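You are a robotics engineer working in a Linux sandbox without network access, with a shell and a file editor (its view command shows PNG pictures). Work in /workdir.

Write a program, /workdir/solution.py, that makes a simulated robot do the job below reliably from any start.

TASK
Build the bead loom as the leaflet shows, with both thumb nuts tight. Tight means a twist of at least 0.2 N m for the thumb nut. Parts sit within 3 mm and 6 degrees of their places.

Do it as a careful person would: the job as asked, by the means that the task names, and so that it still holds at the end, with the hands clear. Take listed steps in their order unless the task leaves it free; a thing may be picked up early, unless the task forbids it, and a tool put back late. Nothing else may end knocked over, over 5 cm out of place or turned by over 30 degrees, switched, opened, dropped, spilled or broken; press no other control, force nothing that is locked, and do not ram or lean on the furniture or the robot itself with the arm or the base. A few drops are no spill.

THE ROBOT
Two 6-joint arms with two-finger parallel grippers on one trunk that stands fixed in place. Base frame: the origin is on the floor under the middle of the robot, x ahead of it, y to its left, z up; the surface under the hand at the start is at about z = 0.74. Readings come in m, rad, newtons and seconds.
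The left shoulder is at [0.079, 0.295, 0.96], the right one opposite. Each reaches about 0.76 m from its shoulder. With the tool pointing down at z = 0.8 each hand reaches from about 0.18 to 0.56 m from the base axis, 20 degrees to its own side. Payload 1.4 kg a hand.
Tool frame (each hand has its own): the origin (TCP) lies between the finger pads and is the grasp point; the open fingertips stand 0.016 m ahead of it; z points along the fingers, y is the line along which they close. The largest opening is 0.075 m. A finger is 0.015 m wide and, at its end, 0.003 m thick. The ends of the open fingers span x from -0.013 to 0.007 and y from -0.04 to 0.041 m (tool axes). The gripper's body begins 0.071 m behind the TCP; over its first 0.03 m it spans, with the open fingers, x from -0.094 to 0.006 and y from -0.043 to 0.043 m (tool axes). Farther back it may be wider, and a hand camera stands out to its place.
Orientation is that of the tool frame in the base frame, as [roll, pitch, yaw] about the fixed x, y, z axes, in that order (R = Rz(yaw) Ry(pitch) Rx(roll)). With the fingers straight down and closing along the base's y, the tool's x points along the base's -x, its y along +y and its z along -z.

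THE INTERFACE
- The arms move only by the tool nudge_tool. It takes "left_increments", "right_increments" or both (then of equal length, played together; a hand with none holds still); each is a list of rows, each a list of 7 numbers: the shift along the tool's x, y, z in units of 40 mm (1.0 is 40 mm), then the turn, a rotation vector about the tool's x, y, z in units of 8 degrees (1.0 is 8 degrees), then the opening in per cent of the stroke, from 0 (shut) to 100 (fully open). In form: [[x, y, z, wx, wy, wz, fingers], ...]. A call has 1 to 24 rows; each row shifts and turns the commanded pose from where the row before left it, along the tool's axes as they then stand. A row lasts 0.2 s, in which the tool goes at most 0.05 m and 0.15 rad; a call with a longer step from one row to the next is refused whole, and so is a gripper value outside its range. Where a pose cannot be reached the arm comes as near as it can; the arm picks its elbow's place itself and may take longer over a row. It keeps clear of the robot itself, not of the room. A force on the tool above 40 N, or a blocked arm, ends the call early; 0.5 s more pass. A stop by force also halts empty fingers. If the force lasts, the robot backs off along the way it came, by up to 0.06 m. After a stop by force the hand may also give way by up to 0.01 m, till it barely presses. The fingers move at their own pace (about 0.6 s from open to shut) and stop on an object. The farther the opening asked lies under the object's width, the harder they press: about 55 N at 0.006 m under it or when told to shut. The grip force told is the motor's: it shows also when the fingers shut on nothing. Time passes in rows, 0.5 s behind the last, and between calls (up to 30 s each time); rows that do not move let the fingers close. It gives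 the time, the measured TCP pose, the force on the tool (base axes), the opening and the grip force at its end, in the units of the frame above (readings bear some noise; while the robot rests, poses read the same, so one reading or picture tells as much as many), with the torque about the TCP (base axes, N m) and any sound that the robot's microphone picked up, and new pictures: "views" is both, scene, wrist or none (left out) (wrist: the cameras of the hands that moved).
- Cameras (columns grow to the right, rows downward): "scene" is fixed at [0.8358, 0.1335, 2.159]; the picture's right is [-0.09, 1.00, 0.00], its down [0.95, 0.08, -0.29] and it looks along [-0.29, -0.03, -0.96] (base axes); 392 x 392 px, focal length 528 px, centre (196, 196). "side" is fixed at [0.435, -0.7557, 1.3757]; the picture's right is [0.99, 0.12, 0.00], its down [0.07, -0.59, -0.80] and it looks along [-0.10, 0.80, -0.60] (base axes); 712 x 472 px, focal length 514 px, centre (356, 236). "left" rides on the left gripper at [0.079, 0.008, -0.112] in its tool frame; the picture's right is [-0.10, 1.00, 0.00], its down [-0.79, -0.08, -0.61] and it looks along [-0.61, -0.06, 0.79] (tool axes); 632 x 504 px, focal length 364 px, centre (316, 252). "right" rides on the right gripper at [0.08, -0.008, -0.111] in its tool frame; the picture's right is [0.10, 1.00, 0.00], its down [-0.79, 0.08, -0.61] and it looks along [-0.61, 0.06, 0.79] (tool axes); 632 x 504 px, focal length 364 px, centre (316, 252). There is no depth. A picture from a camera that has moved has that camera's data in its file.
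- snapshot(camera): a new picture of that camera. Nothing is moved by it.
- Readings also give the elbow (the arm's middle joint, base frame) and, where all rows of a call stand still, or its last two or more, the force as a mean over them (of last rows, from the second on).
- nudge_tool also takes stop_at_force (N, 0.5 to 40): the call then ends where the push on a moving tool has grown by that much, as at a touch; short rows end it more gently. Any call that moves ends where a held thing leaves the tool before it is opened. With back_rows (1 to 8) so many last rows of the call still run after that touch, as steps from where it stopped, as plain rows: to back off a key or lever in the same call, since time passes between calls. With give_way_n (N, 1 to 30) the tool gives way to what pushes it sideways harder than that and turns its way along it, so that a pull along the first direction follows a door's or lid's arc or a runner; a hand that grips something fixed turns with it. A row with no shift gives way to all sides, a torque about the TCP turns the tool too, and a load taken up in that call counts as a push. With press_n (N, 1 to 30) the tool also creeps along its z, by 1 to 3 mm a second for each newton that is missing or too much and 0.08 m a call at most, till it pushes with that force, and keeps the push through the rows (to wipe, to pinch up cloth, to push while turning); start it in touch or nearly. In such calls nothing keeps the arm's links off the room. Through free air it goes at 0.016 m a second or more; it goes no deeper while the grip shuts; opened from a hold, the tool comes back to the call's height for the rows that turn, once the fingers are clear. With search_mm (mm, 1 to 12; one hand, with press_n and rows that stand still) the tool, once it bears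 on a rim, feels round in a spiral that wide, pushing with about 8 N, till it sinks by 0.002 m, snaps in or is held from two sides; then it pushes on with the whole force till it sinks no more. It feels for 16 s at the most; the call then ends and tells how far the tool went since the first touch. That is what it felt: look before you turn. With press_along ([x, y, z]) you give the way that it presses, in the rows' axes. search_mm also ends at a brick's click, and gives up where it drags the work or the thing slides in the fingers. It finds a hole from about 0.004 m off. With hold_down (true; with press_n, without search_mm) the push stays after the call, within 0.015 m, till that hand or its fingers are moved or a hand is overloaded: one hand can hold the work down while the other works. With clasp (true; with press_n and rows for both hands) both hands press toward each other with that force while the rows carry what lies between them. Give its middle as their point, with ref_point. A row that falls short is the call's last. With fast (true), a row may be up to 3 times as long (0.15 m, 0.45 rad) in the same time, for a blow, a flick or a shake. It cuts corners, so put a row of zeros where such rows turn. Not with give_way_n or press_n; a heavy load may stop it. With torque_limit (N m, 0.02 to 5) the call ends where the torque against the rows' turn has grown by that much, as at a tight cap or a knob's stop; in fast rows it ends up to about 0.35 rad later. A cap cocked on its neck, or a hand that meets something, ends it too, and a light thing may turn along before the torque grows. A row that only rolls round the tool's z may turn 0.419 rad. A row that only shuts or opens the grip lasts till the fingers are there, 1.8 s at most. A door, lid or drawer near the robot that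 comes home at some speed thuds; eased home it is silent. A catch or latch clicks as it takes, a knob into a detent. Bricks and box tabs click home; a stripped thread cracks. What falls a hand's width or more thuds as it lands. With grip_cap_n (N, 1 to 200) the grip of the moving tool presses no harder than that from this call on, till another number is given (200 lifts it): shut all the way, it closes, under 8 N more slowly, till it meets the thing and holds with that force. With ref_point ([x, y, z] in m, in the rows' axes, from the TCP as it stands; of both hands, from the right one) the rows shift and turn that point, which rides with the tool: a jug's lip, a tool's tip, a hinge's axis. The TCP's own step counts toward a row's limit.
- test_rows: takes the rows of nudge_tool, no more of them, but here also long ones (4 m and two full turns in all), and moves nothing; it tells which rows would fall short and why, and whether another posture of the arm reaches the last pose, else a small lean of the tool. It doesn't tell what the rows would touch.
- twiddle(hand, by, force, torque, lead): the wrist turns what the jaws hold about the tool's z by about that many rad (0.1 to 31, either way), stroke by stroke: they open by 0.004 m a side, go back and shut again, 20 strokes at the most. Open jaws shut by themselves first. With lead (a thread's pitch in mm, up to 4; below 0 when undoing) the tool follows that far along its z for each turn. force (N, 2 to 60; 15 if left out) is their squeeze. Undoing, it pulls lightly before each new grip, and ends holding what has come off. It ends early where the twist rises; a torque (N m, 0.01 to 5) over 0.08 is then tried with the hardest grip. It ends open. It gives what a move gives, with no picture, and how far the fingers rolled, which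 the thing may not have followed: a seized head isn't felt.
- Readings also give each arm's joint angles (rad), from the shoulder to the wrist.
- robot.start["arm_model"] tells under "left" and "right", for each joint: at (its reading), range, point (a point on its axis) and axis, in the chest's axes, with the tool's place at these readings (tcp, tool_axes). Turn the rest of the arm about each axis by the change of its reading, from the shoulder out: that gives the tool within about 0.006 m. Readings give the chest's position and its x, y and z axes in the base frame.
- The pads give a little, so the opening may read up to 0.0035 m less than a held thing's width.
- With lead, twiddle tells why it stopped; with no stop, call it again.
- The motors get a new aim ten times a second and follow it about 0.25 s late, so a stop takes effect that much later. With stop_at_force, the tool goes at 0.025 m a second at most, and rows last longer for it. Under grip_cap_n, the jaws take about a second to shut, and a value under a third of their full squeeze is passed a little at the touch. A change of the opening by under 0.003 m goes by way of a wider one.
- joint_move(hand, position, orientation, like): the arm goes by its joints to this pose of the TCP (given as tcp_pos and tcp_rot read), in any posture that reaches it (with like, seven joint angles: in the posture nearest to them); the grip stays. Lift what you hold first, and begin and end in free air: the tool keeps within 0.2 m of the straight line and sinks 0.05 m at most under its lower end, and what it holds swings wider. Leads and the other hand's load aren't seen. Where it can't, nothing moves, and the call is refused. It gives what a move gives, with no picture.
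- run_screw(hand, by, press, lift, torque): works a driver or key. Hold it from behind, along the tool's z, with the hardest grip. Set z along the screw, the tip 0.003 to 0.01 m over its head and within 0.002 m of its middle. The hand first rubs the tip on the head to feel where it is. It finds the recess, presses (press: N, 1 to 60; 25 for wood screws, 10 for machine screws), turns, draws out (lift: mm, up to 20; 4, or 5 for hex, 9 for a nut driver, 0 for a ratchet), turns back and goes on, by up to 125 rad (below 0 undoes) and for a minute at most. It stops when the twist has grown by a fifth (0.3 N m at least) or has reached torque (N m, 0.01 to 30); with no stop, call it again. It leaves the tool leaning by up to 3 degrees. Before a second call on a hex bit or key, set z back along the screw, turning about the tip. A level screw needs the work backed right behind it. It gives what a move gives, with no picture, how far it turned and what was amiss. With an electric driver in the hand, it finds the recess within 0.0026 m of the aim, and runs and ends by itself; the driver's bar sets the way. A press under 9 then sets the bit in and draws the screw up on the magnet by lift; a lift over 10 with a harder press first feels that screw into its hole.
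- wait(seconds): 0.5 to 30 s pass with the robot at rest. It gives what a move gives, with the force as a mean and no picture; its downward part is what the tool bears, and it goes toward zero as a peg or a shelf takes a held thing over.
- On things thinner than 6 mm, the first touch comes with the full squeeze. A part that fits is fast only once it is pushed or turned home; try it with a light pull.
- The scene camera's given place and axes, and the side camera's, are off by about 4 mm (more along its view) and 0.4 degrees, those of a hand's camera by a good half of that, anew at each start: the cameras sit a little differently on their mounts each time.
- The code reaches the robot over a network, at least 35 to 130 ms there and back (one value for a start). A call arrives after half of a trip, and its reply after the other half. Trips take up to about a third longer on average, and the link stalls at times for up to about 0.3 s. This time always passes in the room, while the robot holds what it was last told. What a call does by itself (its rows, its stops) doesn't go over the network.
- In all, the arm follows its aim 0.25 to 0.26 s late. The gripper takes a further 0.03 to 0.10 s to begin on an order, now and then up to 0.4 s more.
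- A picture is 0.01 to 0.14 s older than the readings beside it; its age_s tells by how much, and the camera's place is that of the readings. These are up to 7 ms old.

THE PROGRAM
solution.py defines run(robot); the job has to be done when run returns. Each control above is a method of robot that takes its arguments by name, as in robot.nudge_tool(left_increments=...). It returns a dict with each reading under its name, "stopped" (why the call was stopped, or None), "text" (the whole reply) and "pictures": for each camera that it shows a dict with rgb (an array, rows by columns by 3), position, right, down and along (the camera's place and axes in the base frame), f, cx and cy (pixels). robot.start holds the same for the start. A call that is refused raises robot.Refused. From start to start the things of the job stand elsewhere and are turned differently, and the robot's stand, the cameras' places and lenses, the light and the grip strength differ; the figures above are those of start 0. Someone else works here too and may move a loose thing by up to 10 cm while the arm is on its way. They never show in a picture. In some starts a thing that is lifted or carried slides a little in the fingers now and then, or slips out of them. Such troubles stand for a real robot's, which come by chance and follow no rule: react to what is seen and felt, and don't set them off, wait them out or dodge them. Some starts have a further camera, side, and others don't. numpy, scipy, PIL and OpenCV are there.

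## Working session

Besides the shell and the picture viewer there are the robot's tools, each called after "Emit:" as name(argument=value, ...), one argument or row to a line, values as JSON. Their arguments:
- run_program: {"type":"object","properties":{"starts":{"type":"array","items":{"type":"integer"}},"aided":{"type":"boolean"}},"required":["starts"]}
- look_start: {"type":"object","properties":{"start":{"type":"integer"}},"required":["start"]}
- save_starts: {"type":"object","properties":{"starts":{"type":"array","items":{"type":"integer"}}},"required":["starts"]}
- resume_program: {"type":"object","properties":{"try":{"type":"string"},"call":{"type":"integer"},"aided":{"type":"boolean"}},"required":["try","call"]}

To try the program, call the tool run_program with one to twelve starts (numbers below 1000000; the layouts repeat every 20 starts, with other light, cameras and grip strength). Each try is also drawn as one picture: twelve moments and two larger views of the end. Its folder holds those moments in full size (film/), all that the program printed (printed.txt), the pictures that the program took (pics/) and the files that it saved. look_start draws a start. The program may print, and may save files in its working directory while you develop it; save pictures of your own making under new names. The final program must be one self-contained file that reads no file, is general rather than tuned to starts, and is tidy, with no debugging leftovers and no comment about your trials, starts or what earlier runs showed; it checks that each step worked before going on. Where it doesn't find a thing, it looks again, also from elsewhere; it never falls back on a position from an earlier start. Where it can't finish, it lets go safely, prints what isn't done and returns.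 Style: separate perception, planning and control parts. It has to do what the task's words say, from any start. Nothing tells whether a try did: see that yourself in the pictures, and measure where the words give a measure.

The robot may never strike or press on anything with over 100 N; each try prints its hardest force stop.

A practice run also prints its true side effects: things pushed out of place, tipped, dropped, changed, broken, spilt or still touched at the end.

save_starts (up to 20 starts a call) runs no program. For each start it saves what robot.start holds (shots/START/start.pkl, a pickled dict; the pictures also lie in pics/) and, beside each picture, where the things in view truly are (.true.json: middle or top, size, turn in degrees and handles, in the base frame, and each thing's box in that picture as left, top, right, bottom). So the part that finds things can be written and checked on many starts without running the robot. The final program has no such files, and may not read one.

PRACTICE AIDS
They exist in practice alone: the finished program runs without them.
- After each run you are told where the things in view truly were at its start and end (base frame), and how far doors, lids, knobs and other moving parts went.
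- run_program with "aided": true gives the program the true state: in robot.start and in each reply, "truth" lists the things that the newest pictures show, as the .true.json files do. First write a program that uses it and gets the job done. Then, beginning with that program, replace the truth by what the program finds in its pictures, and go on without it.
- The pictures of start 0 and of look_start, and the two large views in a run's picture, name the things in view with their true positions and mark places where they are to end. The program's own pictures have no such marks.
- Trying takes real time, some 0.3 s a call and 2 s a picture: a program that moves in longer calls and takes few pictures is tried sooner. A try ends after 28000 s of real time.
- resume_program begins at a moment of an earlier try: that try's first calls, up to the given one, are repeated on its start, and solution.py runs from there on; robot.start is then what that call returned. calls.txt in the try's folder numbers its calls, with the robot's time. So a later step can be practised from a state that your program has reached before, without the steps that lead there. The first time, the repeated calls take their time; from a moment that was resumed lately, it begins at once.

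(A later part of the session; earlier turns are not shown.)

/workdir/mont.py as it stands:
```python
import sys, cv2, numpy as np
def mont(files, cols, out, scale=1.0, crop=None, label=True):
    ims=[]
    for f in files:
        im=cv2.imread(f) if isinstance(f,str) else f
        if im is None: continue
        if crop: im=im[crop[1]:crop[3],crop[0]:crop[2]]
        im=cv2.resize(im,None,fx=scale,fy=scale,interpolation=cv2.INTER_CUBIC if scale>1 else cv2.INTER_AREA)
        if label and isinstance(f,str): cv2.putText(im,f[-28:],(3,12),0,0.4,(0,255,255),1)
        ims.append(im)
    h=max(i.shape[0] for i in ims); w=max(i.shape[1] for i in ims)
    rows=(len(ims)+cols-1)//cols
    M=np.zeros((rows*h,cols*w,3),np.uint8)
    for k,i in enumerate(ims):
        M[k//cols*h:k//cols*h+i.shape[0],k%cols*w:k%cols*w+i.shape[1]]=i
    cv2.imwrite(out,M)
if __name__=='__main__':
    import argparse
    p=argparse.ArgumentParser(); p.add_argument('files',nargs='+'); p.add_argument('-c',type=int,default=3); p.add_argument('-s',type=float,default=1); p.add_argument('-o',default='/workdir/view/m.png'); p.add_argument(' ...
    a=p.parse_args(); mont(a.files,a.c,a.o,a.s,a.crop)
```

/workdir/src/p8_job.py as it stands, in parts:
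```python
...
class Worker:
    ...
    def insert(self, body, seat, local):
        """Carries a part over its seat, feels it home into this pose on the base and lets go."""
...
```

Emit:
run_program(
  starts=[2010,2011,2012,2013,2022],
)

```text
start 2010: the program ran to its end; ended at 1075 s after 471 calls; force stops 0; side effects: none; picture: runs/045_start2010/film.png
truly, at the start (base frame, m): loom base middle [0.48, 0.03, 0.766], turned -90.0 degrees; loom cheek middle [0.332, 0.312, 0.785], turned 2.0 degrees; loom cheek middle [0.334, 0.264, 0.785], turned 2.0 degrees; warp roller middle [0.561, 0.296, 0.76], turned -96.0 degrees; spring reed middle [0.556, 0.248, 0.76], turned -96.0 degrees; clamp bar middle [0.558, 0.402, 0.745], turned 71.0 degrees; teal thread spool middle [0.589, -0.35, 0.758], turned 103.0 degrees; loom cheek middle [0.405, -0.211, 0.785], turned 2.0 degrees; loom cheek middle [0.407, -0.259, 0.785], turned 2.0 degrees; warp roller middle [0.566, -0.216, 0.76], turned -89.0 degrees; spring reed middle [0.567, -0.265, 0.76], turned -89.0 degrees; clamp bar middle [0.302, -0.372, 0.745], turned -25.0 degrees; red thread spool middle [0.464, 0.361, 0.758], turned 81.0 degrees; thumb nut middle [0.587, 0.05, 0.747], turned -110.0 degrees; thumb nut middle [0.327, 0.2, 0.747], turned -123.0 degrees; cheek stand middle [0.415, -0.235, 0.748], turned 2.0 degrees
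truly, at the end (base frame, m): loom base middle [0.478, 0.031, 0.766], turned -90.0 degrees; loom cheek middle [0.432, 0.147, 0.787], turned 90.0 degrees; loom cheek middle [0.522, 0.147, 0.787], turned 90.0 degrees; warp roller middle [0.476, 0.177, 0.792], turned -90.0 degrees; spring reed middle [0.476, 0.141, 0.819], turned -90.0 degrees; clamp bar middle [0.478, 0.113, 0.775], turned 90.0 degrees; teal thread spool middle [0.477, 0.055, 0.776], turned 148.0 degrees; loom cheek middle [0.523, -0.085, 0.787], turned -90.0 degrees; loom cheek middle [0.434, -0.085, 0.787], turned -90.0 degrees; warp roller middle [0.478, -0.115, 0.792], turned -90.0 degrees; spring reed middle [0.477, -0.079, 0.819], turned -90.0 degrees; clamp bar middle [0.478, -0.052, 0.775], turned -90.0 degrees; red thread spool middle [0.478, 0.007, 0.776], turned 22.0 degrees; thumb nut middle [0.478, -0.051, 0.787], turned 138.0 degrees; thumb nut middle [0.477, 0.113, 0.787], turned -161.0 degrees; cheek stand middle [0.342, 0.288, 0.748], turned 2.0 degrees
The loom is built and both nuts are tight.

start 2011: the program ran to its end; ended at 1170 s after 516 calls; force stops 0; side effects: none; picture: runs/045_start2011/film.png
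truly, at the start (base frame, m): loom base middle [0.487, 0.065, 0.766], turned -92.0 degrees; loom cheek middle [0.421, 0.367, 0.785], turned 4.0 degrees; loom cheek middle [0.424, 0.32, 0.785], turned 4.0 degrees; warp roller middle [0.646, 0.3, 0.76], turned -79.0 degrees; spring reed middle [0.655, 0.252, 0.76], turned -79.0 degrees; clamp bar middle [0.457, 0.523, 0.745], turned -152.0 degrees; teal thread spool middle [0.507, -0.338, 0.758], turned 13.0 degrees; loom cheek middle [0.449, -0.16, 0.785], turned -15.0 degrees; loom cheek middle [0.436, -0.206, 0.785], turned -15.0 degrees; warp roller middle [0.643, -0.088, 0.76], turned -76.0 degrees; spring reed middle [0.655, -0.136, 0.76], turned -76.0 degrees; clamp bar middle [0.373, -0.374, 0.745], turned 4.0 degrees; red thread spool middle [0.336, 0.18, 0.758], turned 112.0 degrees; thumb nut middle [0.349, 0.061, 0.747], turned -56.0 degrees; thumb nut middle [0.672, -0.009, 0.747], turned 60.0 degrees; cheek stand middle [0.451, -0.186, 0.748], turned -15.0 degrees
truly, at the end (base frame, m): loom base middle [0.486, 0.065, 0.766], turned -92.0 degrees; loom cheek middle [0.445, 0.182, 0.787], turned 88.0 degrees; loom cheek middle [0.535, 0.179, 0.787], turned 88.0 degrees; warp roller middle [0.491, 0.211, 0.792], turned -92.0 degrees; spring reed middle [0.489, 0.175, 0.819], turned -92.0 degrees; clamp bar middle [0.489, 0.147, 0.775], turned 88.0 degrees; teal thread spool middle [0.486, 0.088, 0.776], turned 55.0 degrees; loom cheek middle [0.527, -0.053, 0.787], turned -92.0 degrees; loom cheek middle [0.438, -0.05, 0.787], turned -92.0 degrees; warp roller middle [0.48, -0.081, 0.792], turned -92.0 degrees; spring reed middle [0.482, -0.045, 0.819], turned -92.0 degrees; clamp bar middle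 [0.483, -0.017, 0.775], turned 88.0 degrees; red thread spool middle [0.485, 0.041, 0.776], turned 79.0 degrees; thumb nut middle [0.484, -0.017, 0.787], turned -123.0 degrees; thumb nut middle [0.489, 0.147, 0.787], turned 10.0 degrees; cheek stand middle [0.432, 0.344, 0.748], turned 4.0 degrees
Setback: the bar is not where it was.
The loom is built and both nuts are tight.

start 2012: the program ran to its end; ended at 1346 s after 558 calls; force stops 0; side effects: none; picture: runs/045_start2012/film.png
truly, at the start (base frame, m): loom base middle [0.474, 0.084, 0.766], turned -88.0 degrees; loom cheek middle [0.304, 0.389, 0.785], turned -24.0 degrees; loom cheek middle [0.285, 0.345, 0.785], turned -24.0 degrees; warp roller middle [0.533, 0.358, 0.76], turned -95.0 degrees; spring reed middle [0.528, 0.31, 0.76], turned -95.0 degrees; clamp bar middle [0.431, 0.486, 0.745], turned 52.0 degrees; teal thread spool middle [0.278, -0.4, 0.758], turned -35.0 degrees; loom cheek middle [0.323, -0.179, 0.785], turned 8.0 degrees; loom cheek middle [0.329, -0.226, 0.785], turned 8.0 degrees; warp roller middle [0.46, -0.152, 0.76], turned -87.0 degrees; spring reed middle [0.462, -0.2, 0.76], turned -87.0 degrees; clamp bar middle [0.598, -0.244, 0.745], turned -18.0 degrees; red thread spool middle [0.288, 0.076, 0.758], turned 83.0 degrees; thumb nut middle [0.259, 0.27, 0.747], turned 147.0 degrees; thumb nut middle [0.459, -0.285, 0.747], turned -84.0 degrees; cheek stand middle [0.303, 0.364, 0.748], turned -24.0 degrees
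truly, at the end (base frame, m): loom base middle [0.468, 0.086, 0.766], turned -90.0 degrees; loom cheek middle [0.423, -0.03, 0.787], turned -90.0 degrees; loom cheek middle [0.514, 0.202, 0.787], turned 89.0 degrees; warp roller middle [0.468, 0.232, 0.792], turned -90.0 degrees; spring reed middle [0.467, 0.196, 0.819], turned -90.0 degrees; clamp bar middle [0.469, 0.168, 0.775], turned 90.0 degrees; teal thread spool middle [0.469, 0.11, 0.776], turned 84.0 degrees; loom cheek middle [0.424, 0.202, 0.787], turned 90.0 degrees; loom cheek middle [0.513, -0.03, 0.787], turned -90.0 degrees; warp roller middle [0.467, -0.06, 0.792], turned -90.0 degrees; spring reed middle [0.469, -0.024, 0.819], turned -90.0 degrees; clamp bar middle [0.468, 0.004, 0.775], turned -91.0 degrees; red thread spool middle [0.468, 0.063, 0.776], turned 83.0 degrees; thumb nut middle [0.469, 0.168, 0.787], turned -174.0 degrees; thumb nut middle [0.468, 0.004, 0.787], turned -91.0 degrees; cheek stand middle [0.303, 0.363, 0.748], turned -24.0 degrees
Setback: the bar is not where it was.
The loom is built and both nuts are tight.

start 2013: the program ran to its end; ended at 1174 s after 507 calls; force stops 0; side effects: none; picture: runs/045_start2013/film.png
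truly, at the start (base frame, m): loom base middle [0.511, 0.115, 0.766], turned -91.0 degrees; loom cheek middle [0.397, 0.428, 0.785], turned -4.0 degrees; loom cheek middle [0.394, 0.38, 0.785], turned -4.0 degrees; warp roller middle [0.589, 0.409, 0.76], turned -72.0 degrees; spring reed middle [0.604, 0.363, 0.76], turned -72.0 degrees; clamp bar middle [0.647, 0.571, 0.745], turned -150.0 degrees; teal thread spool middle [0.48, -0.295, 0.758], turned -134.0 degrees; loom cheek middle [0.427, -0.103, 0.785], turned -1.0 degrees; loom cheek middle [0.426, -0.151, 0.785], turned -1.0 degrees; warp roller middle [0.691, -0.078, 0.76], turned -117.0 degrees; spring reed middle [0.669, -0.121, 0.76], turned -117.0 degrees; clamp bar middle [0.373, 0.108, 0.745], turned -131.0 degrees; red thread spool middle [0.471, 0.589, 0.758], turned 116.0 degrees; thumb nut middle [0.632, 0.288, 0.747], turned -45.0 degrees; thumb nut middle [0.454, -0.222, 0.747], turned 88.0 degrees; cheek stand middle [0.405, 0.403, 0.748], turned -4.0 degrees
truly, at the end (base frame, m): loom base middle [0.496, 0.121, 0.766], turned -96.0 degrees; loom cheek middle [0.529, 0.001, 0.787], turned -96.0 degrees; loom cheek middle [0.463, 0.241, 0.787], turned 84.0 degrees; warp roller middle [0.51, 0.266, 0.792], turned -96.0 degrees; spring reed middle [0.506, 0.23, 0.819], turned -96.0 degrees; clamp bar middle [0.488, 0.039, 0.775], turned -97.0 degrees; teal thread spool middle [0.498, 0.145, 0.776], turned -95.0 degrees; loom cheek middle [0.553, 0.232, 0.787], turned 84.0 degrees; loom cheek middle [0.44, 0.01, 0.787], turned -96.0 degrees; warp roller middle [0.48, -0.024, 0.792], turned -96.0 degrees; spring reed middle [0.485, 0.011, 0.819], turned -96.0 degrees; clamp bar middle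 [0.505, 0.203, 0.775], turned -96.0 degrees; red thread spool middle [0.494, 0.097, 0.776], turned 35.0 degrees; thumb nut middle [0.505, 0.202, 0.787], turned -103.0 degrees; thumb nut middle [0.488, 0.039, 0.787], turned 33.0 degrees; cheek stand middle [0.404, 0.403, 0.748], turned -4.0 degrees
Setback: the bar is not where it was.
The loom is built and both nuts are tight.

start 2022: the program ran to its end; ended at 1176 s after 526 calls; force stops 0; side effects: none; picture: runs/045_start2022/film.png
truly, at the start (base frame, m): loom base middle [0.56, -0.043, 0.766], turned 5.0 degrees; loom cheek middle [0.485, 0.21, 0.785], turned -28.0 degrees; loom cheek middle [0.462, 0.168, 0.785], turned -28.0 degrees; warp roller middle [0.535, 0.343, 0.76], turned -113.0 degrees; spring reed middle [0.516, 0.298, 0.76], turned -113.0 degrees; clamp bar middle [0.37, 0.298, 0.745], turned 8.0 degrees; teal thread spool middle [0.363, -0.225, 0.758], turned 133.0 degrees; loom cheek middle [0.466, -0.208, 0.785], turned 0.0 degrees; loom cheek middle [0.466, -0.256, 0.785], turned 0.0 degrees; warp roller middle [0.647, -0.214, 0.76], turned -77.0 degrees; spring reed middle [0.657, -0.261, 0.76], turned -77.0 degrees; clamp bar middle [0.542, -0.292, 0.745], turned 1.0 degrees; red thread spool middle [0.639, 0.169, 0.758], turned 124.0 degrees; thumb nut middle [0.426, 0.339, 0.747], turned 163.0 degrees; thumb nut middle [0.469, -0.158, 0.747], turned 91.0 degrees; roller rest middle [0.526, 0.321, 0.751], turned -113.0 degrees
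truly, at the end (base frame, m): loom base middle [0.495, -0.026, 0.766], turned -46.0 degrees; loom cheek middle [0.447, 0.089, 0.787], turned 133.0 degrees; loom cheek middle [0.607, -0.079, 0.787], turned -47.0 degrees; warp roller middle [0.394, 0.079, 0.792], turned -46.0 degrees; spring reed middle [0.419, 0.054, 0.819], turned -46.0 degrees; clamp bar middle [0.438, 0.033, 0.775], turned 134.0 degrees; teal thread spool middle [0.479, -0.009, 0.776], turned 161.0 degrees; loom cheek middle [0.542, -0.142, 0.787], turned -47.0 degrees; loom cheek middle [0.382, 0.026, 0.787], turned 133.0 degrees; warp roller middle [0.594, -0.133, 0.792], turned -46.0 degrees; spring reed middle [0.57, -0.106, 0.819], turned -47.0 degrees; clamp bar middle [0.552, -0.086, 0.775], turned -48.0 degrees; red thread spool middle [0.511, -0.043, 0.776], turned 138.0 degrees; thumb nut middle [0.438, 0.033, 0.787], turned 66.0 degrees; thumb nut middle [0.551, -0.086, 0.787], turned 8.0 degrees; roller rest middle [0.526, 0.321, 0.751], turned -112.0 degrees
The loom is built and both nuts are tight.
```

```bash
cd /workdir && ls runs/045_start2011/film | tr '\n' ' '; python - <<'EOF'
import cv2,glob,numpy as np,sys
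sys.path.insert(0,'/workdir')
from mont import mont
ims=[]
for s in (2011,2012,2013):
    fs=sorted(glob.glob(f'runs/045_start{s}/film/*'))
    print(s,[f.split('/')[-1] for f in fs[:8]])
    for f in [fs[i] for i in (0,4,5,6,7)]:
        im=cv2.imread(f); im=cv2.resize(im,(392,392)); cv2.putText(im,f'{s} '+f.split('/')[-1],(4,14),0,0.5,(255,0,255),1); ims.append(im)
mont(ims,5,'view/m.png')
EOF
```

```text
00_0s.png 01_43s.png 02_81s.png 03_123s.png 04_182s.png 05_263s.png 06_413s.png 07_575s.png 08_754s.png 09_889s.png 10_1039s.png 11_1170s.png 2011 ['00_0s.png', '01_43s.png', '02_81s.png', '03_123s.png', '04_182s.png', '05_263s.png', '06_413s.png', '07_575s.png']
2012 ['00_0s.png', '01_39s.png', '02_90s.png', '03_135s.png', '04_223s.png', '05_305s.png', '06_483s.png', '07_664s.png']
2013 ['00_0s.png', '01_38s.png', '02_86s.png', '03_129s.png', '04_188s.png', '05_267s.png', '06_414s.png', '07_578s.png']
```

View /workdir/view/m.png

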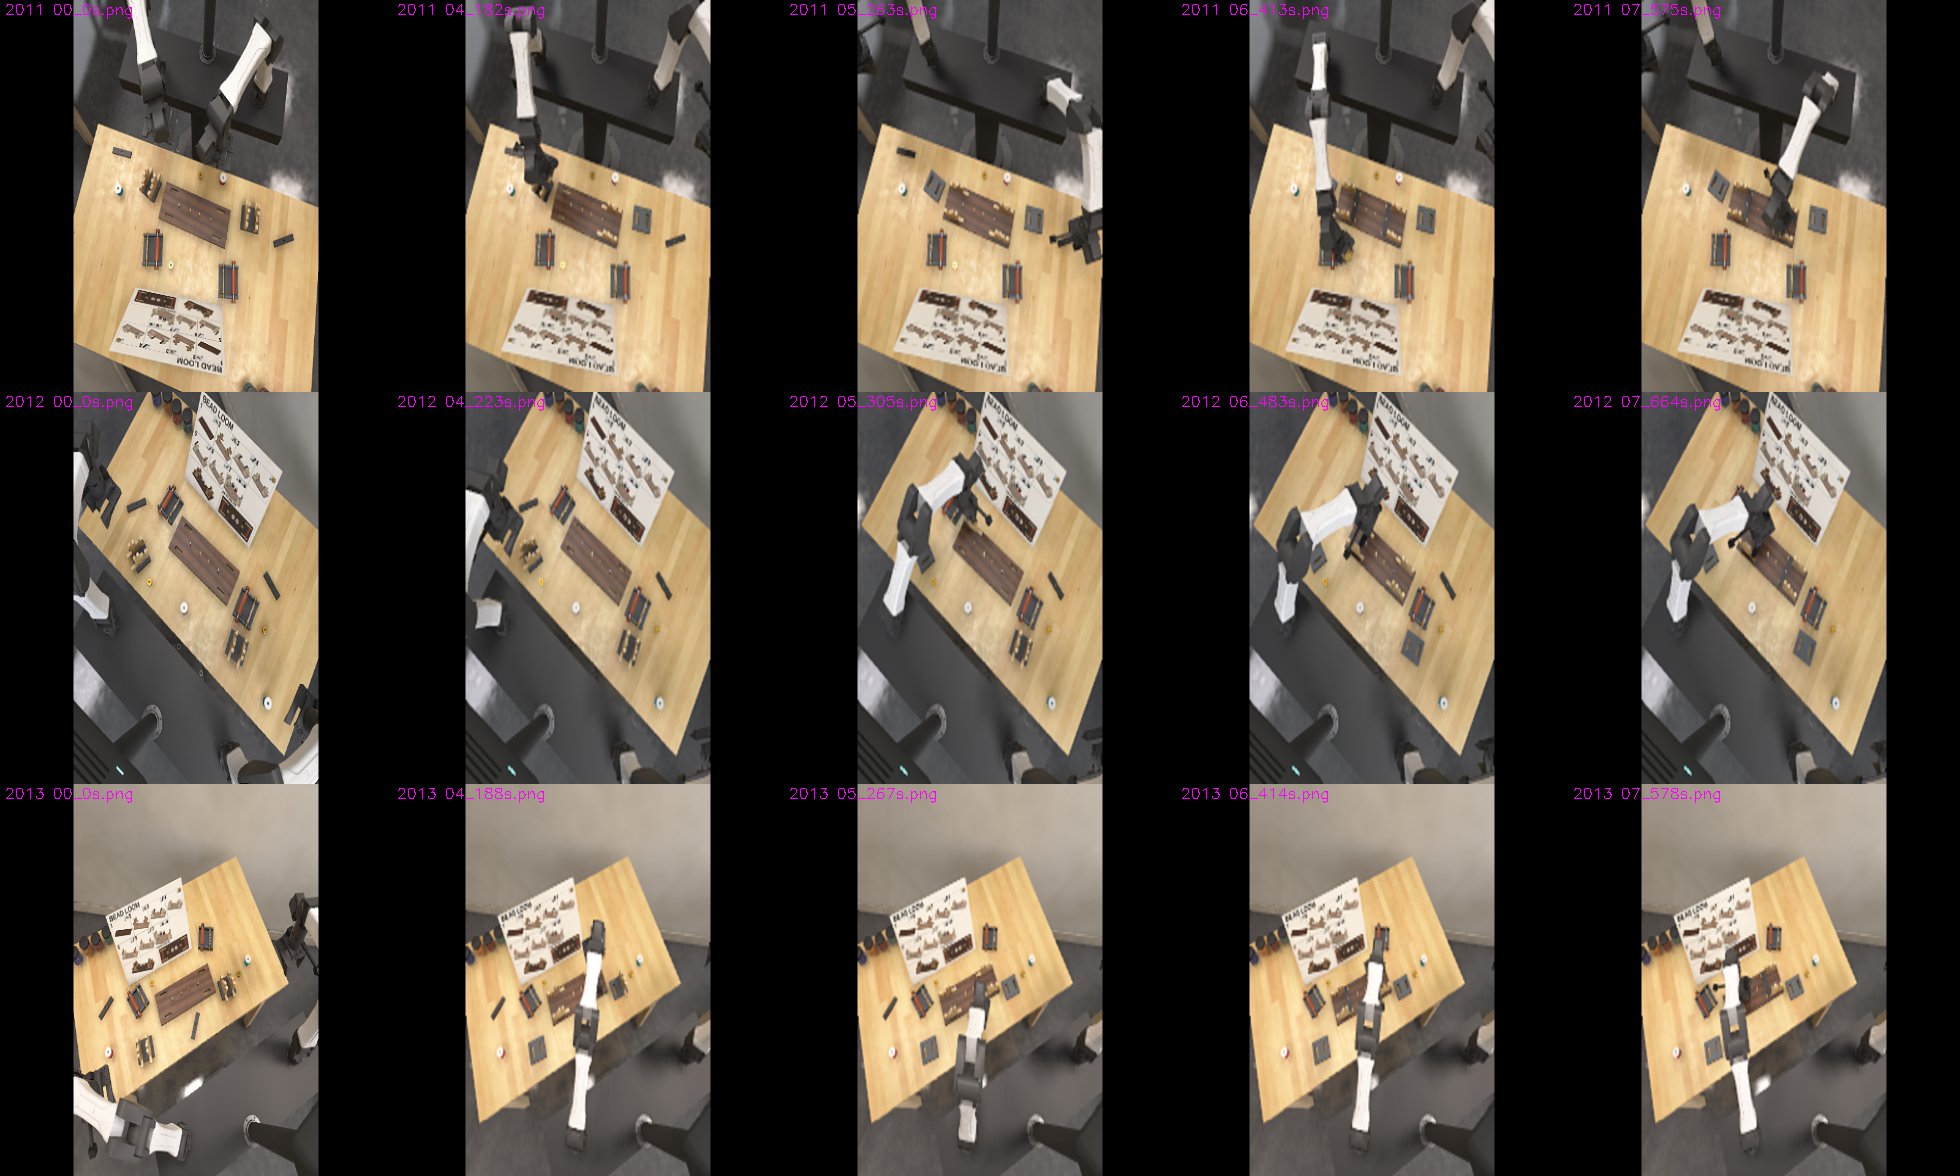

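```bash
cd /workdir && cat > dev/w.py <<'EOF'
import cv2,glob,sys,re
sys.path.insert(0,'/workdir')
from mont import mont
# usage: w.py run t0 t1 [cols] [scale] [every]
run,t0,t1=sys.argv[1],float(sys.argv[2]),float(sys.argv[3]); cols=int(sys.argv[4]); s=float(sys.argv[5]); ev=int(sys.argv[6]) if len(sys.argv)>6 else 1
T={int(l.split()[0]):float(l.split()[1]) for l in open(f'/workdir/runs/{run}/calls.txt') if l[0].isdigit()}
ims=[]
for f in sorted(glob.glob(f'/workdir/runs/{run}/pics/*.png')):
    n=int(f.split('/')[-1].split('_')[0]); t=T.get(n-1,0)
    if t0<=t<=t1:
        im=cv2.resize(cv2.imread(f),(int(632*s),int(504*s)),interpolation=cv2.INTER_AREA); cv2.putText(im,'%s %.0f'%(f.split('/')[-1][:5],t),(4,14),0,0.5,(255,0,255),1); ims.append(im)
print(len(ims)); mont(ims[::ev],cols,'/workdir/view/m.png')
EOF
python dev/w.py 045_start2011 245 350 7 0.36
```

```text
25
```

View /workdir/view/m.png

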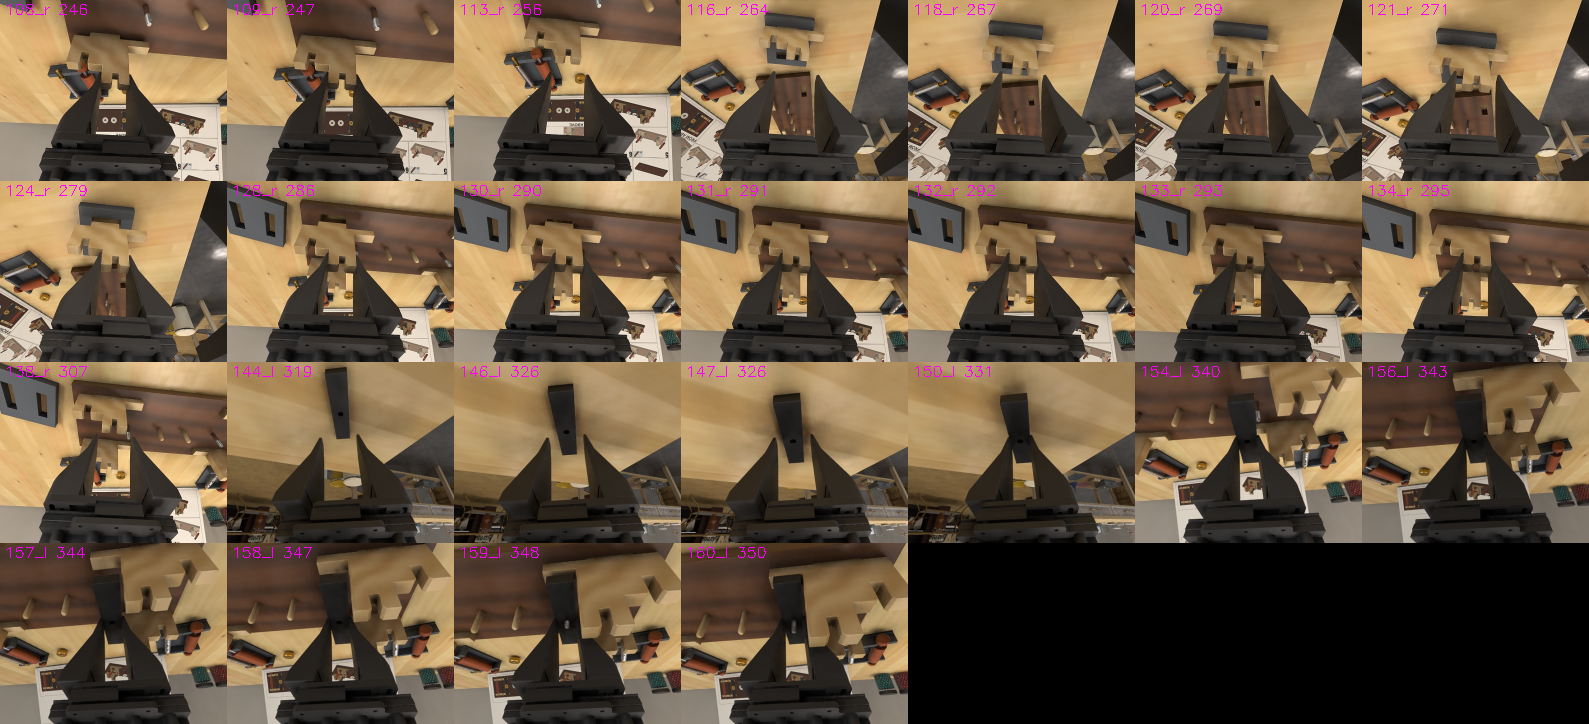

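```bash
cd /workdir && python dev/w.py 045_start2011 351 470 7 0.36
```

```text
20
```

View /workdir/view/m.png

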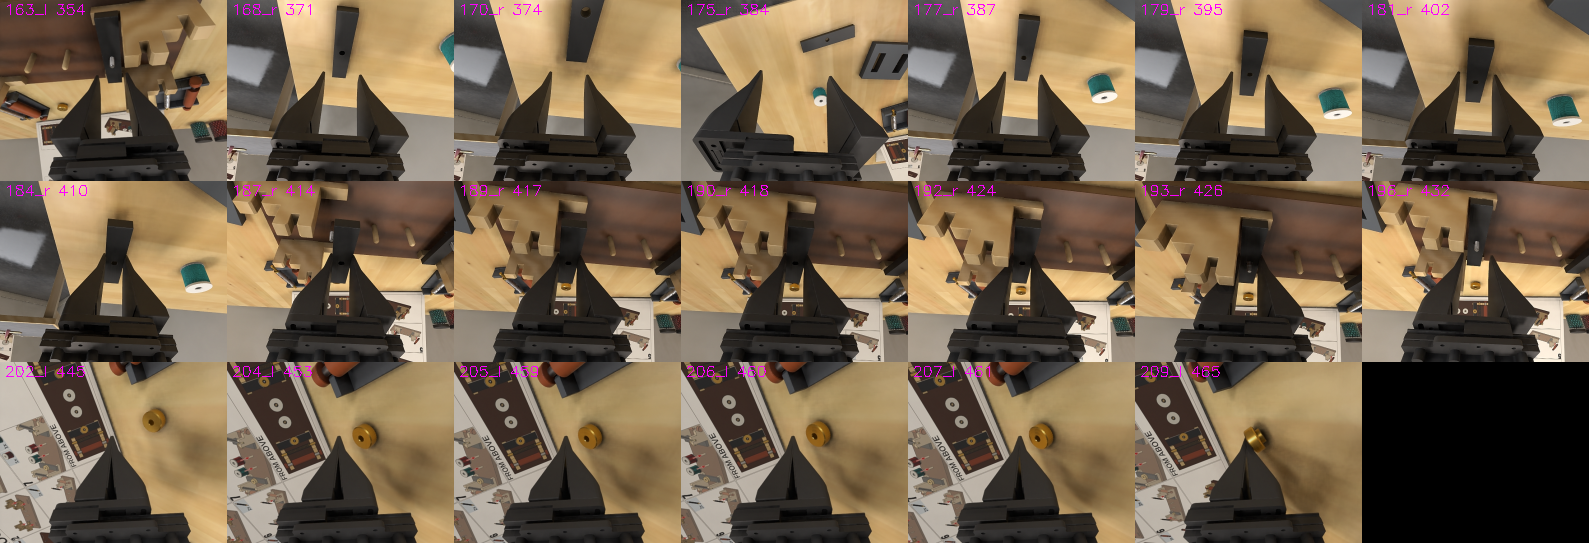

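```bash
cd /workdir; cmp solution.py dev/final_v2.py && echo same; wc -l solution.py
```

```text
same
2269 solution.py
```

Emit:
run_program(
  starts=[2014,2015,2016,2017,2018,2019],
)

```text
start 2014: the program ran to its end; ended at 1072 s after 483 calls; force stops 0; side effects: none; picture: runs/046_start2014/film.png
truly, at the start (base frame, m): loom base middle [0.511, -0.032, 0.766], turned -92.0 degrees; loom cheek middle [0.377, 0.276, 0.785], turned 12.0 degrees; loom cheek middle [0.387, 0.229, 0.785], turned 12.0 degrees; warp roller middle [0.558, 0.25, 0.76], turned -84.0 degrees; spring reed middle [0.564, 0.202, 0.76], turned -84.0 degrees; clamp bar middle [0.342, 0.428, 0.745], turned 118.0 degrees; teal thread spool middle [0.37, -0.448, 0.758], turned 136.0 degrees; loom cheek middle [0.352, -0.251, 0.785], turned -23.0 degrees; loom cheek middle [0.334, -0.295, 0.785], turned -23.0 degrees; warp roller middle [0.489, -0.295, 0.76], turned -80.0 degrees; spring reed middle [0.498, -0.343, 0.76], turned -80.0 degrees; clamp bar middle [0.315, -0.115, 0.745], turned 176.0 degrees; red thread spool middle [0.46, 0.351, 0.758], turned -14.0 degrees; thumb nut middle [0.269, 0.155, 0.747], turned 80.0 degrees; thumb nut middle [0.288, 0.095, 0.747], turned -90.0 degrees; cheek stand middle [0.351, -0.276, 0.748], turned -23.0 degrees
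truly, at the end (base frame, m): loom base middle [0.509, -0.032, 0.766], turned -92.0 degrees; loom cheek middle [0.558, 0.082, 0.787], turned 88.0 degrees; loom cheek middle [0.468, 0.085, 0.787], turned 88.0 degrees; warp roller middle [0.513, 0.114, 0.792], turned -92.0 degrees; spring reed middle [0.512, 0.077, 0.819], turned -92.0 degrees; clamp bar middle [0.513, 0.049, 0.775], turned 86.0 degrees; teal thread spool middle [0.51, -0.008, 0.776], turned -166.0 degrees; loom cheek middle [0.55, -0.15, 0.787], turned -92.0 degrees; loom cheek middle [0.46, -0.147, 0.787], turned -92.0 degrees; warp roller middle [0.503, -0.178, 0.792], turned -92.0 degrees; spring reed middle [0.506, -0.142, 0.819], turned -92.0 degrees; clamp bar middle [0.506, -0.115, 0.775], turned 88.0 degrees; red thread spool middle [0.508, -0.057, 0.776], turned -76.0 degrees; thumb nut middle [0.506, -0.114, 0.787], turned -32.0 degrees; thumb nut middle [0.512, 0.05, 0.787], turned -105.0 degrees; cheek stand middle [0.352, -0.277, 0.748], turned -23.0 degrees
The loom is built and both nuts are tight.

start 2015: the program ran to its end; ended at 1208 s after 514 calls; force stops 0; side effects: none; picture: runs/046_start2015/film.png
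truly, at the start (base frame, m): loom base middle [0.472, 0.12, 0.766], turned -76.0 degrees; loom cheek middle [0.312, 0.404, 0.785], turned 6.0 degrees; loom cheek middle [0.316, 0.357, 0.785], turned 6.0 degrees; warp roller middle [0.46, 0.414, 0.76], turned -71.0 degrees; spring reed middle [0.476, 0.368, 0.76], turned -71.0 degrees; clamp bar middle [0.366, 0.56, 0.745], turned 5.0 degrees; teal thread spool middle [0.361, -0.27, 0.758], turned -136.0 degrees; loom cheek middle [0.325, -0.157, 0.785], turned -5.0 degrees; loom cheek middle [0.321, -0.205, 0.785], turned -5.0 degrees; warp roller middle [0.477, -0.14, 0.76], turned -101.0 degrees; spring reed middle [0.468, -0.188, 0.76], turned -101.0 degrees; clamp bar middle [0.235, -0.188, 0.745], turned 9.0 degrees; red thread spool middle [0.422, 0.545, 0.758], turned 158.0 degrees; thumb nut middle [0.26, 0.559, 0.747], turned 118.0 degrees; thumb nut middle [0.459, -0.254, 0.747], turned -162.0 degrees; cheek stand middle [0.332, -0.182, 0.748], turned -5.0 degrees
truly, at the end (base frame, m): loom base middle [0.466, 0.121, 0.766], turned -77.0 degrees; loom cheek middle [0.396, 0.224, 0.787], turned 103.0 degrees; loom cheek middle [0.483, 0.244, 0.787], turned 103.0 degrees; warp roller middle [0.432, 0.263, 0.792], turned -77.0 degrees; spring reed middle [0.44, 0.228, 0.819], turned -77.0 degrees; clamp bar middle [0.485, 0.041, 0.775], turned -77.0 degrees; teal thread spool middle [0.46, 0.145, 0.776], turned -93.0 degrees; loom cheek middle [0.448, -0.002, 0.787], turned -77.0 degrees; loom cheek middle [0.536, 0.019, 0.787], turned -77.0 degrees; warp roller middle [0.498, -0.021, 0.792], turned -77.0 degrees; spring reed middle [0.491, 0.014, 0.819], turned -77.0 degrees; clamp bar middle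 [0.448, 0.202, 0.775], turned 103.0 degrees; red thread spool middle [0.471, 0.098, 0.776], turned 96.0 degrees; thumb nut middle [0.447, 0.201, 0.787], turned 1.0 degrees; thumb nut middle [0.484, 0.041, 0.787], turned -170.0 degrees; cheek stand middle [0.324, 0.381, 0.748], turned 6.0 degrees
Setback: stopped in row 8 (right hand): the held thing left the tool; the commanded pose is now the measured one.
The loom is built and both nuts are tight.

start 2016: the program ran to its end; ended at 1162 s after 507 calls; force stops 0; side effects: none; picture: runs/046_start2016/film.png
truly, at the start (base frame, m): loom base middle [0.512, 0.065, 0.766], turned -85.0 degrees; loom cheek middle [0.354, 0.323, 0.785], turned -22.0 degrees; loom cheek middle [0.336, 0.279, 0.785], turned -22.0 degrees; warp roller middle [0.483, 0.385, 0.76], turned -88.0 degrees; spring reed middle [0.484, 0.337, 0.76], turned -88.0 degrees; clamp bar middle [0.412, 0.544, 0.745], turned 77.0 degrees; teal thread spool middle [0.356, 0.067, 0.758], turned 130.0 degrees; loom cheek middle [0.333, -0.171, 0.785], turned -1.0 degrees; loom cheek middle [0.332, -0.219, 0.785], turned -1.0 degrees; warp roller middle [0.529, -0.182, 0.76], turned -65.0 degrees; spring reed middle [0.549, -0.226, 0.76], turned -65.0 degrees; clamp bar middle [0.362, -0.388, 0.745], turned 149.0 degrees; red thread spool middle [0.673, 0.361, 0.758], turned 115.0 degrees; thumb nut middle [0.345, 0.187, 0.747], turned -146.0 degrees; thumb nut middle [0.434, -0.257, 0.747], turned 101.0 degrees; cheek stand middle [0.353, 0.298, 0.748], turned -22.0 degrees
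truly, at the end (base frame, m): loom base middle [0.509, 0.065, 0.766], turned -85.0 degrees; loom cheek middle [0.474, -0.054, 0.787], turned -85.0 degrees; loom cheek middle [0.454, 0.177, 0.787], turned 95.0 degrees; warp roller middle [0.496, 0.21, 0.792], turned -85.0 degrees; spring reed middle [0.5, 0.175, 0.819], turned -85.0 degrees; clamp bar middle [0.502, 0.147, 0.775], turned 95.0 degrees; teal thread spool middle [0.506, 0.089, 0.776], turned 135.0 degrees; loom cheek middle [0.544, 0.185, 0.787], turned 95.0 degrees; loom cheek middle [0.563, -0.047, 0.787], turned -85.0 degrees; warp roller middle [0.52, -0.081, 0.792], turned -85.0 degrees; spring reed middle [0.517, -0.045, 0.819], turned -85.0 degrees; clamp bar middle [0.516, -0.017, 0.775], turned 95.0 degrees; red thread spool middle [0.51, 0.041, 0.776], turned 119.0 degrees; thumb nut middle [0.502, 0.147, 0.787], turned 166.0 degrees; thumb nut middle [0.516, -0.017, 0.787], turned 69.0 degrees; cheek stand middle [0.353, 0.298, 0.748], turned -22.0 degrees
Setback: the bar is not where it was.
The loom is built and both nuts are tight.

start 2017: the program ran to its end; ended at 1271 s after 539 calls; force stops 0; side effects: none; picture: runs/046_start2017/film.png
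truly, at the start (base frame, m): loom base middle [0.472, 0.047, 0.766], turned -86.0 degrees; loom cheek middle [0.396, 0.32, 0.785], turned 5.0 degrees; loom cheek middle [0.4, 0.272, 0.785], turned 5.0 degrees; warp roller middle [0.656, 0.3, 0.76], turned -69.0 degrees; spring reed middle [0.673, 0.255, 0.76], turned -69.0 degrees; clamp bar middle [0.373, 0.476, 0.745], turned -88.0 degrees; teal thread spool middle [0.387, -0.353, 0.758], turned -19.0 degrees; loom cheek middle [0.361, -0.215, 0.785], turned 24.0 degrees; loom cheek middle [0.38, -0.259, 0.785], turned 24.0 degrees; warp roller middle [0.519, -0.178, 0.76], turned -87.0 degrees; spring reed middle [0.522, -0.226, 0.76], turned -87.0 degrees; clamp bar middle [0.328, -0.073, 0.745], turned -10.0 degrees; red thread spool middle [0.329, 0.388, 0.758], turned 117.0 degrees; thumb nut middle [0.322, 0.16, 0.747], turned 96.0 degrees; thumb nut middle [0.588, -0.022, 0.747], turned -159.0 degrees; cheek stand middle [0.407, 0.297, 0.748], turned 5.0 degrees
truly, at the end (base frame, m): loom base middle [0.471, 0.047, 0.766], turned -86.0 degrees; loom cheek middle [0.418, 0.16, 0.787], turned 94.0 degrees; loom cheek middle [0.508, 0.166, 0.787], turned 94.0 degrees; warp roller middle [0.46, 0.193, 0.792], turned -87.0 degrees; spring reed middle [0.462, 0.157, 0.819], turned -87.0 degrees; clamp bar middle [0.466, 0.13, 0.775], turned -87.0 degrees; teal thread spool middle [0.47, 0.071, 0.776], turned 44.0 degrees; loom cheek middle [0.523, -0.066, 0.787], turned -86.0 degrees; loom cheek middle [0.433, -0.072, 0.787], turned -86.0 degrees; warp roller middle [0.479, -0.099, 0.792], turned -86.0 degrees; spring reed middle [0.477, -0.063, 0.819], turned -86.0 degrees; clamp bar middle [0.477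, -0.035, 0.775], turned -86.0 degrees; red thread spool middle [0.473, 0.023, 0.776], turned 14.0 degrees; thumb nut middle [0.466, 0.129, 0.787], turned 78.0 degrees; thumb nut middle [0.476, -0.035, 0.787], turned 121.0 degrees; cheek stand middle [0.407, 0.297, 0.748], turned 5.0 degrees
The loom is built and both nuts are tight.

start 2018: the program ran to its end; ended at 1108 s after 467 calls; force stops 0; side effects: none; picture: runs/046_start2018/film.png
truly, at the start (base frame, m): loom base middle [0.475, -0.01, 0.766], turned -81.0 degrees; loom cheek middle [0.364, 0.301, 0.785], turned -14.0 degrees; loom cheek middle [0.353, 0.254, 0.785], turned -14.0 degrees; warp roller middle [0.582, 0.279, 0.76], turned -88.0 degrees; spring reed middle [0.584, 0.231, 0.76], turned -88.0 degrees; clamp bar middle [0.484, 0.383, 0.745], turned -117.0 degrees; teal thread spool middle [0.609, -0.1, 0.758], turned -92.0 degrees; loom cheek middle [0.35, -0.262, 0.785], turned -29.0 degrees; loom cheek middle [0.327, -0.304, 0.785], turned -29.0 degrees; warp roller middle [0.509, -0.246, 0.76], turned -96.0 degrees; spring reed middle [0.504, -0.294, 0.76], turned -96.0 degrees; clamp bar middle [0.462, -0.391, 0.745], turned -38.0 degrees; red thread spool middle [0.576, 0.357, 0.758], turned 39.0 degrees; thumb nut middle [0.328, 0.009, 0.747], turned 69.0 degrees; thumb nut middle [0.309, -0.465, 0.747], turned 95.0 degrees; cheek stand middle [0.367, 0.275, 0.748], turned -14.0 degrees
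truly, at the end (base frame, m): loom base middle [0.471, -0.011, 0.766], turned -82.0 degrees; loom cheek middle [0.411, 0.098, 0.787], turned 98.0 degrees; loom cheek middle [0.5, 0.111, 0.787], turned 98.0 degrees; warp roller middle [0.45, 0.134, 0.792], turned -82.0 degrees; spring reed middle [0.457, 0.098, 0.819], turned -82.0 degrees; clamp bar middle [0.461, 0.071, 0.775], turned -82.0 degrees; teal thread spool middle [0.468, 0.013, 0.776], turned -84.0 degrees; loom cheek middle [0.532, -0.119, 0.787], turned -82.0 degrees; loom cheek middle [0.443, -0.132, 0.787], turned -82.0 degrees; warp roller middle [0.491, -0.155, 0.792], turned -82.0 degrees; spring reed middle [0.485, -0.12, 0.819], turned -82.0 degrees; clamp bar middle [0.483, -0.092, 0.775], turned -82.0 degrees; red thread spool middle [0.474, -0.035, 0.776], turned -11.0 degrees; thumb nut middle [0.46, 0.071, 0.787], turned 24.0 degrees; thumb nut middle [0.483, -0.092, 0.787], turned 129.0 degrees; cheek stand middle [0.347, -0.287, 0.748], turned -29.0 degrees
The loom is built and both nuts are tight.

start 2019: the program ran to its end; ended at 1254 s after 534 calls; force stops 0; side effects: none; picture: runs/046_start2019/film.png
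truly, at the start (base frame, m): loom base middle [0.546, -0.033, 0.766], turned 115.0 degrees; loom cheek middle [0.4, 0.243, 0.785], turned -9.0 degrees; loom cheek middle [0.393, 0.196, 0.785], turned -9.0 degrees; warp roller middle [0.567, 0.277, 0.76], turned -95.0 degrees; spring reed middle [0.562, 0.229, 0.76], turned -95.0 degrees; clamp bar middle [0.6, 0.412, 0.745], turned 43.0 degrees; teal thread spool middle [0.36, -0.147, 0.758], turned -103.0 degrees; loom cheek middle [0.412, -0.272, 0.785], turned 1.0 degrees; loom cheek middle [0.413, -0.32, 0.785], turned 1.0 degrees; warp roller middle [0.638, -0.274, 0.76], turned -71.0 degrees; spring reed middle [0.655, -0.32, 0.76], turned -71.0 degrees; clamp bar middle [0.447, -0.449, 0.745], turned 99.0 degrees; red thread spool middle [0.494, 0.401, 0.758], turned 37.0 degrees; thumb nut middle [0.372, -0.048, 0.747], turned 123.0 degrees; thumb nut middle [0.461, -0.396, 0.747], turned -38.0 degrees; cheek stand middle [0.405, 0.218, 0.748], turned -9.0 degrees
truly, at the end (base frame, m): loom base middle [0.544, -0.034, 0.766], turned 115.0 degrees; loom cheek middle [0.536, 0.09, 0.787], turned 115.0 degrees; loom cheek middle [0.633, -0.12, 0.787], turned -65.0 degrees; warp roller middle [0.482, 0.098, 0.792], turned -65.0 degrees; spring reed middle [0.497, 0.065, 0.819], turned -65.0 degrees; clamp bar middle [0.509, 0.04, 0.775], turned 115.0 degrees; teal thread spool middle [0.534, -0.012, 0.776], turned -108.0 degrees; loom cheek middle [0.552, -0.158, 0.787], turned -65.0 degrees; loom cheek middle [0.454, 0.052, 0.787], turned 115.0 degrees; warp roller middle [0.605, -0.167, 0.792], turned -65.0 degrees; spring reed middle [0.589, -0.135, 0.819], turned -65.0 degrees; clamp bar middle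 [0.578, -0.109, 0.775], turned 116.0 degrees; red thread spool middle [0.554, -0.056, 0.776], turned 2.0 degrees; thumb nut middle [0.509, 0.041, 0.787], turned 81.0 degrees; thumb nut middle [0.578, -0.108, 0.787], turned -49.0 degrees; cheek stand middle [0.422, -0.296, 0.748], turned 1.0 degrees
The loom is built and both nuts are tight.
```

```bash
cd /workdir; ls runs/046_start2015 runs/045_start2012; ls runs/046_start2015/film | head -20; cat runs/046_start2015/printed.txt; ls dev | head -150 | tr '\n' ' '
```

```text
runs/045_start2012:
calls.txt
film
film.png
pics
printed.txt
solution.py

runs/046_start2015:
calls.txt
film
film.png
pics
printed.txt
solution.py
00_0s.png
01_39s.png
02_89s.png
03_136s.png
04_200s.png
05_281s.png
06_433s.png
07_602s.png
08_746s.png
09_876s.png
10_1079s.png
11_1208s.png
Setback: stopped in row 8 (right hand): the held thing left the tool; the commanded pose is now the measured one.
The loom is built and both nuts are tight.
__pycache__ a.txt b.txt ba.pkl ba.py build.py collect.py e61.py e62.py e64.py e68.py e70.py e71.py e73.py e76.py e77.py e78.py e79.py e80.py e81.py e82.py e83.py ed.py final.py final_v1.py final_v2.py find_0.pkl find_10.pkl glare_stub.py harness.py inject.json kin.py kin0.py leads.npy lg.py lint.py loom.py m.py models.py off.py pl.py sm.py stub.py survey.pkl survey_stub.py t1.py t10.py t11.py t12.py t13.py t14.py t15.py t16.py t17.py t18.py t19.py t2.py t20.py t21.py t22.py t23.py t24.py t25.py t26.py t27.py t3.py t30.py t31.py t4.py t40.py t41.py t42.py t43.py t44.py t45.py t46.py t47.py t48.py t49.py t5.py t50.py t51.py t52.py t53.py t54.py t55.py t56.py t57.py t6.py t60.py t63.py t65.py t66.py t67.py t69.py t7.py t72.py t74.py t75.py t76.py t77.py t78.py t79.py t8.py t80.py t81.py t9.py vis.py vz.py w.py 
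```

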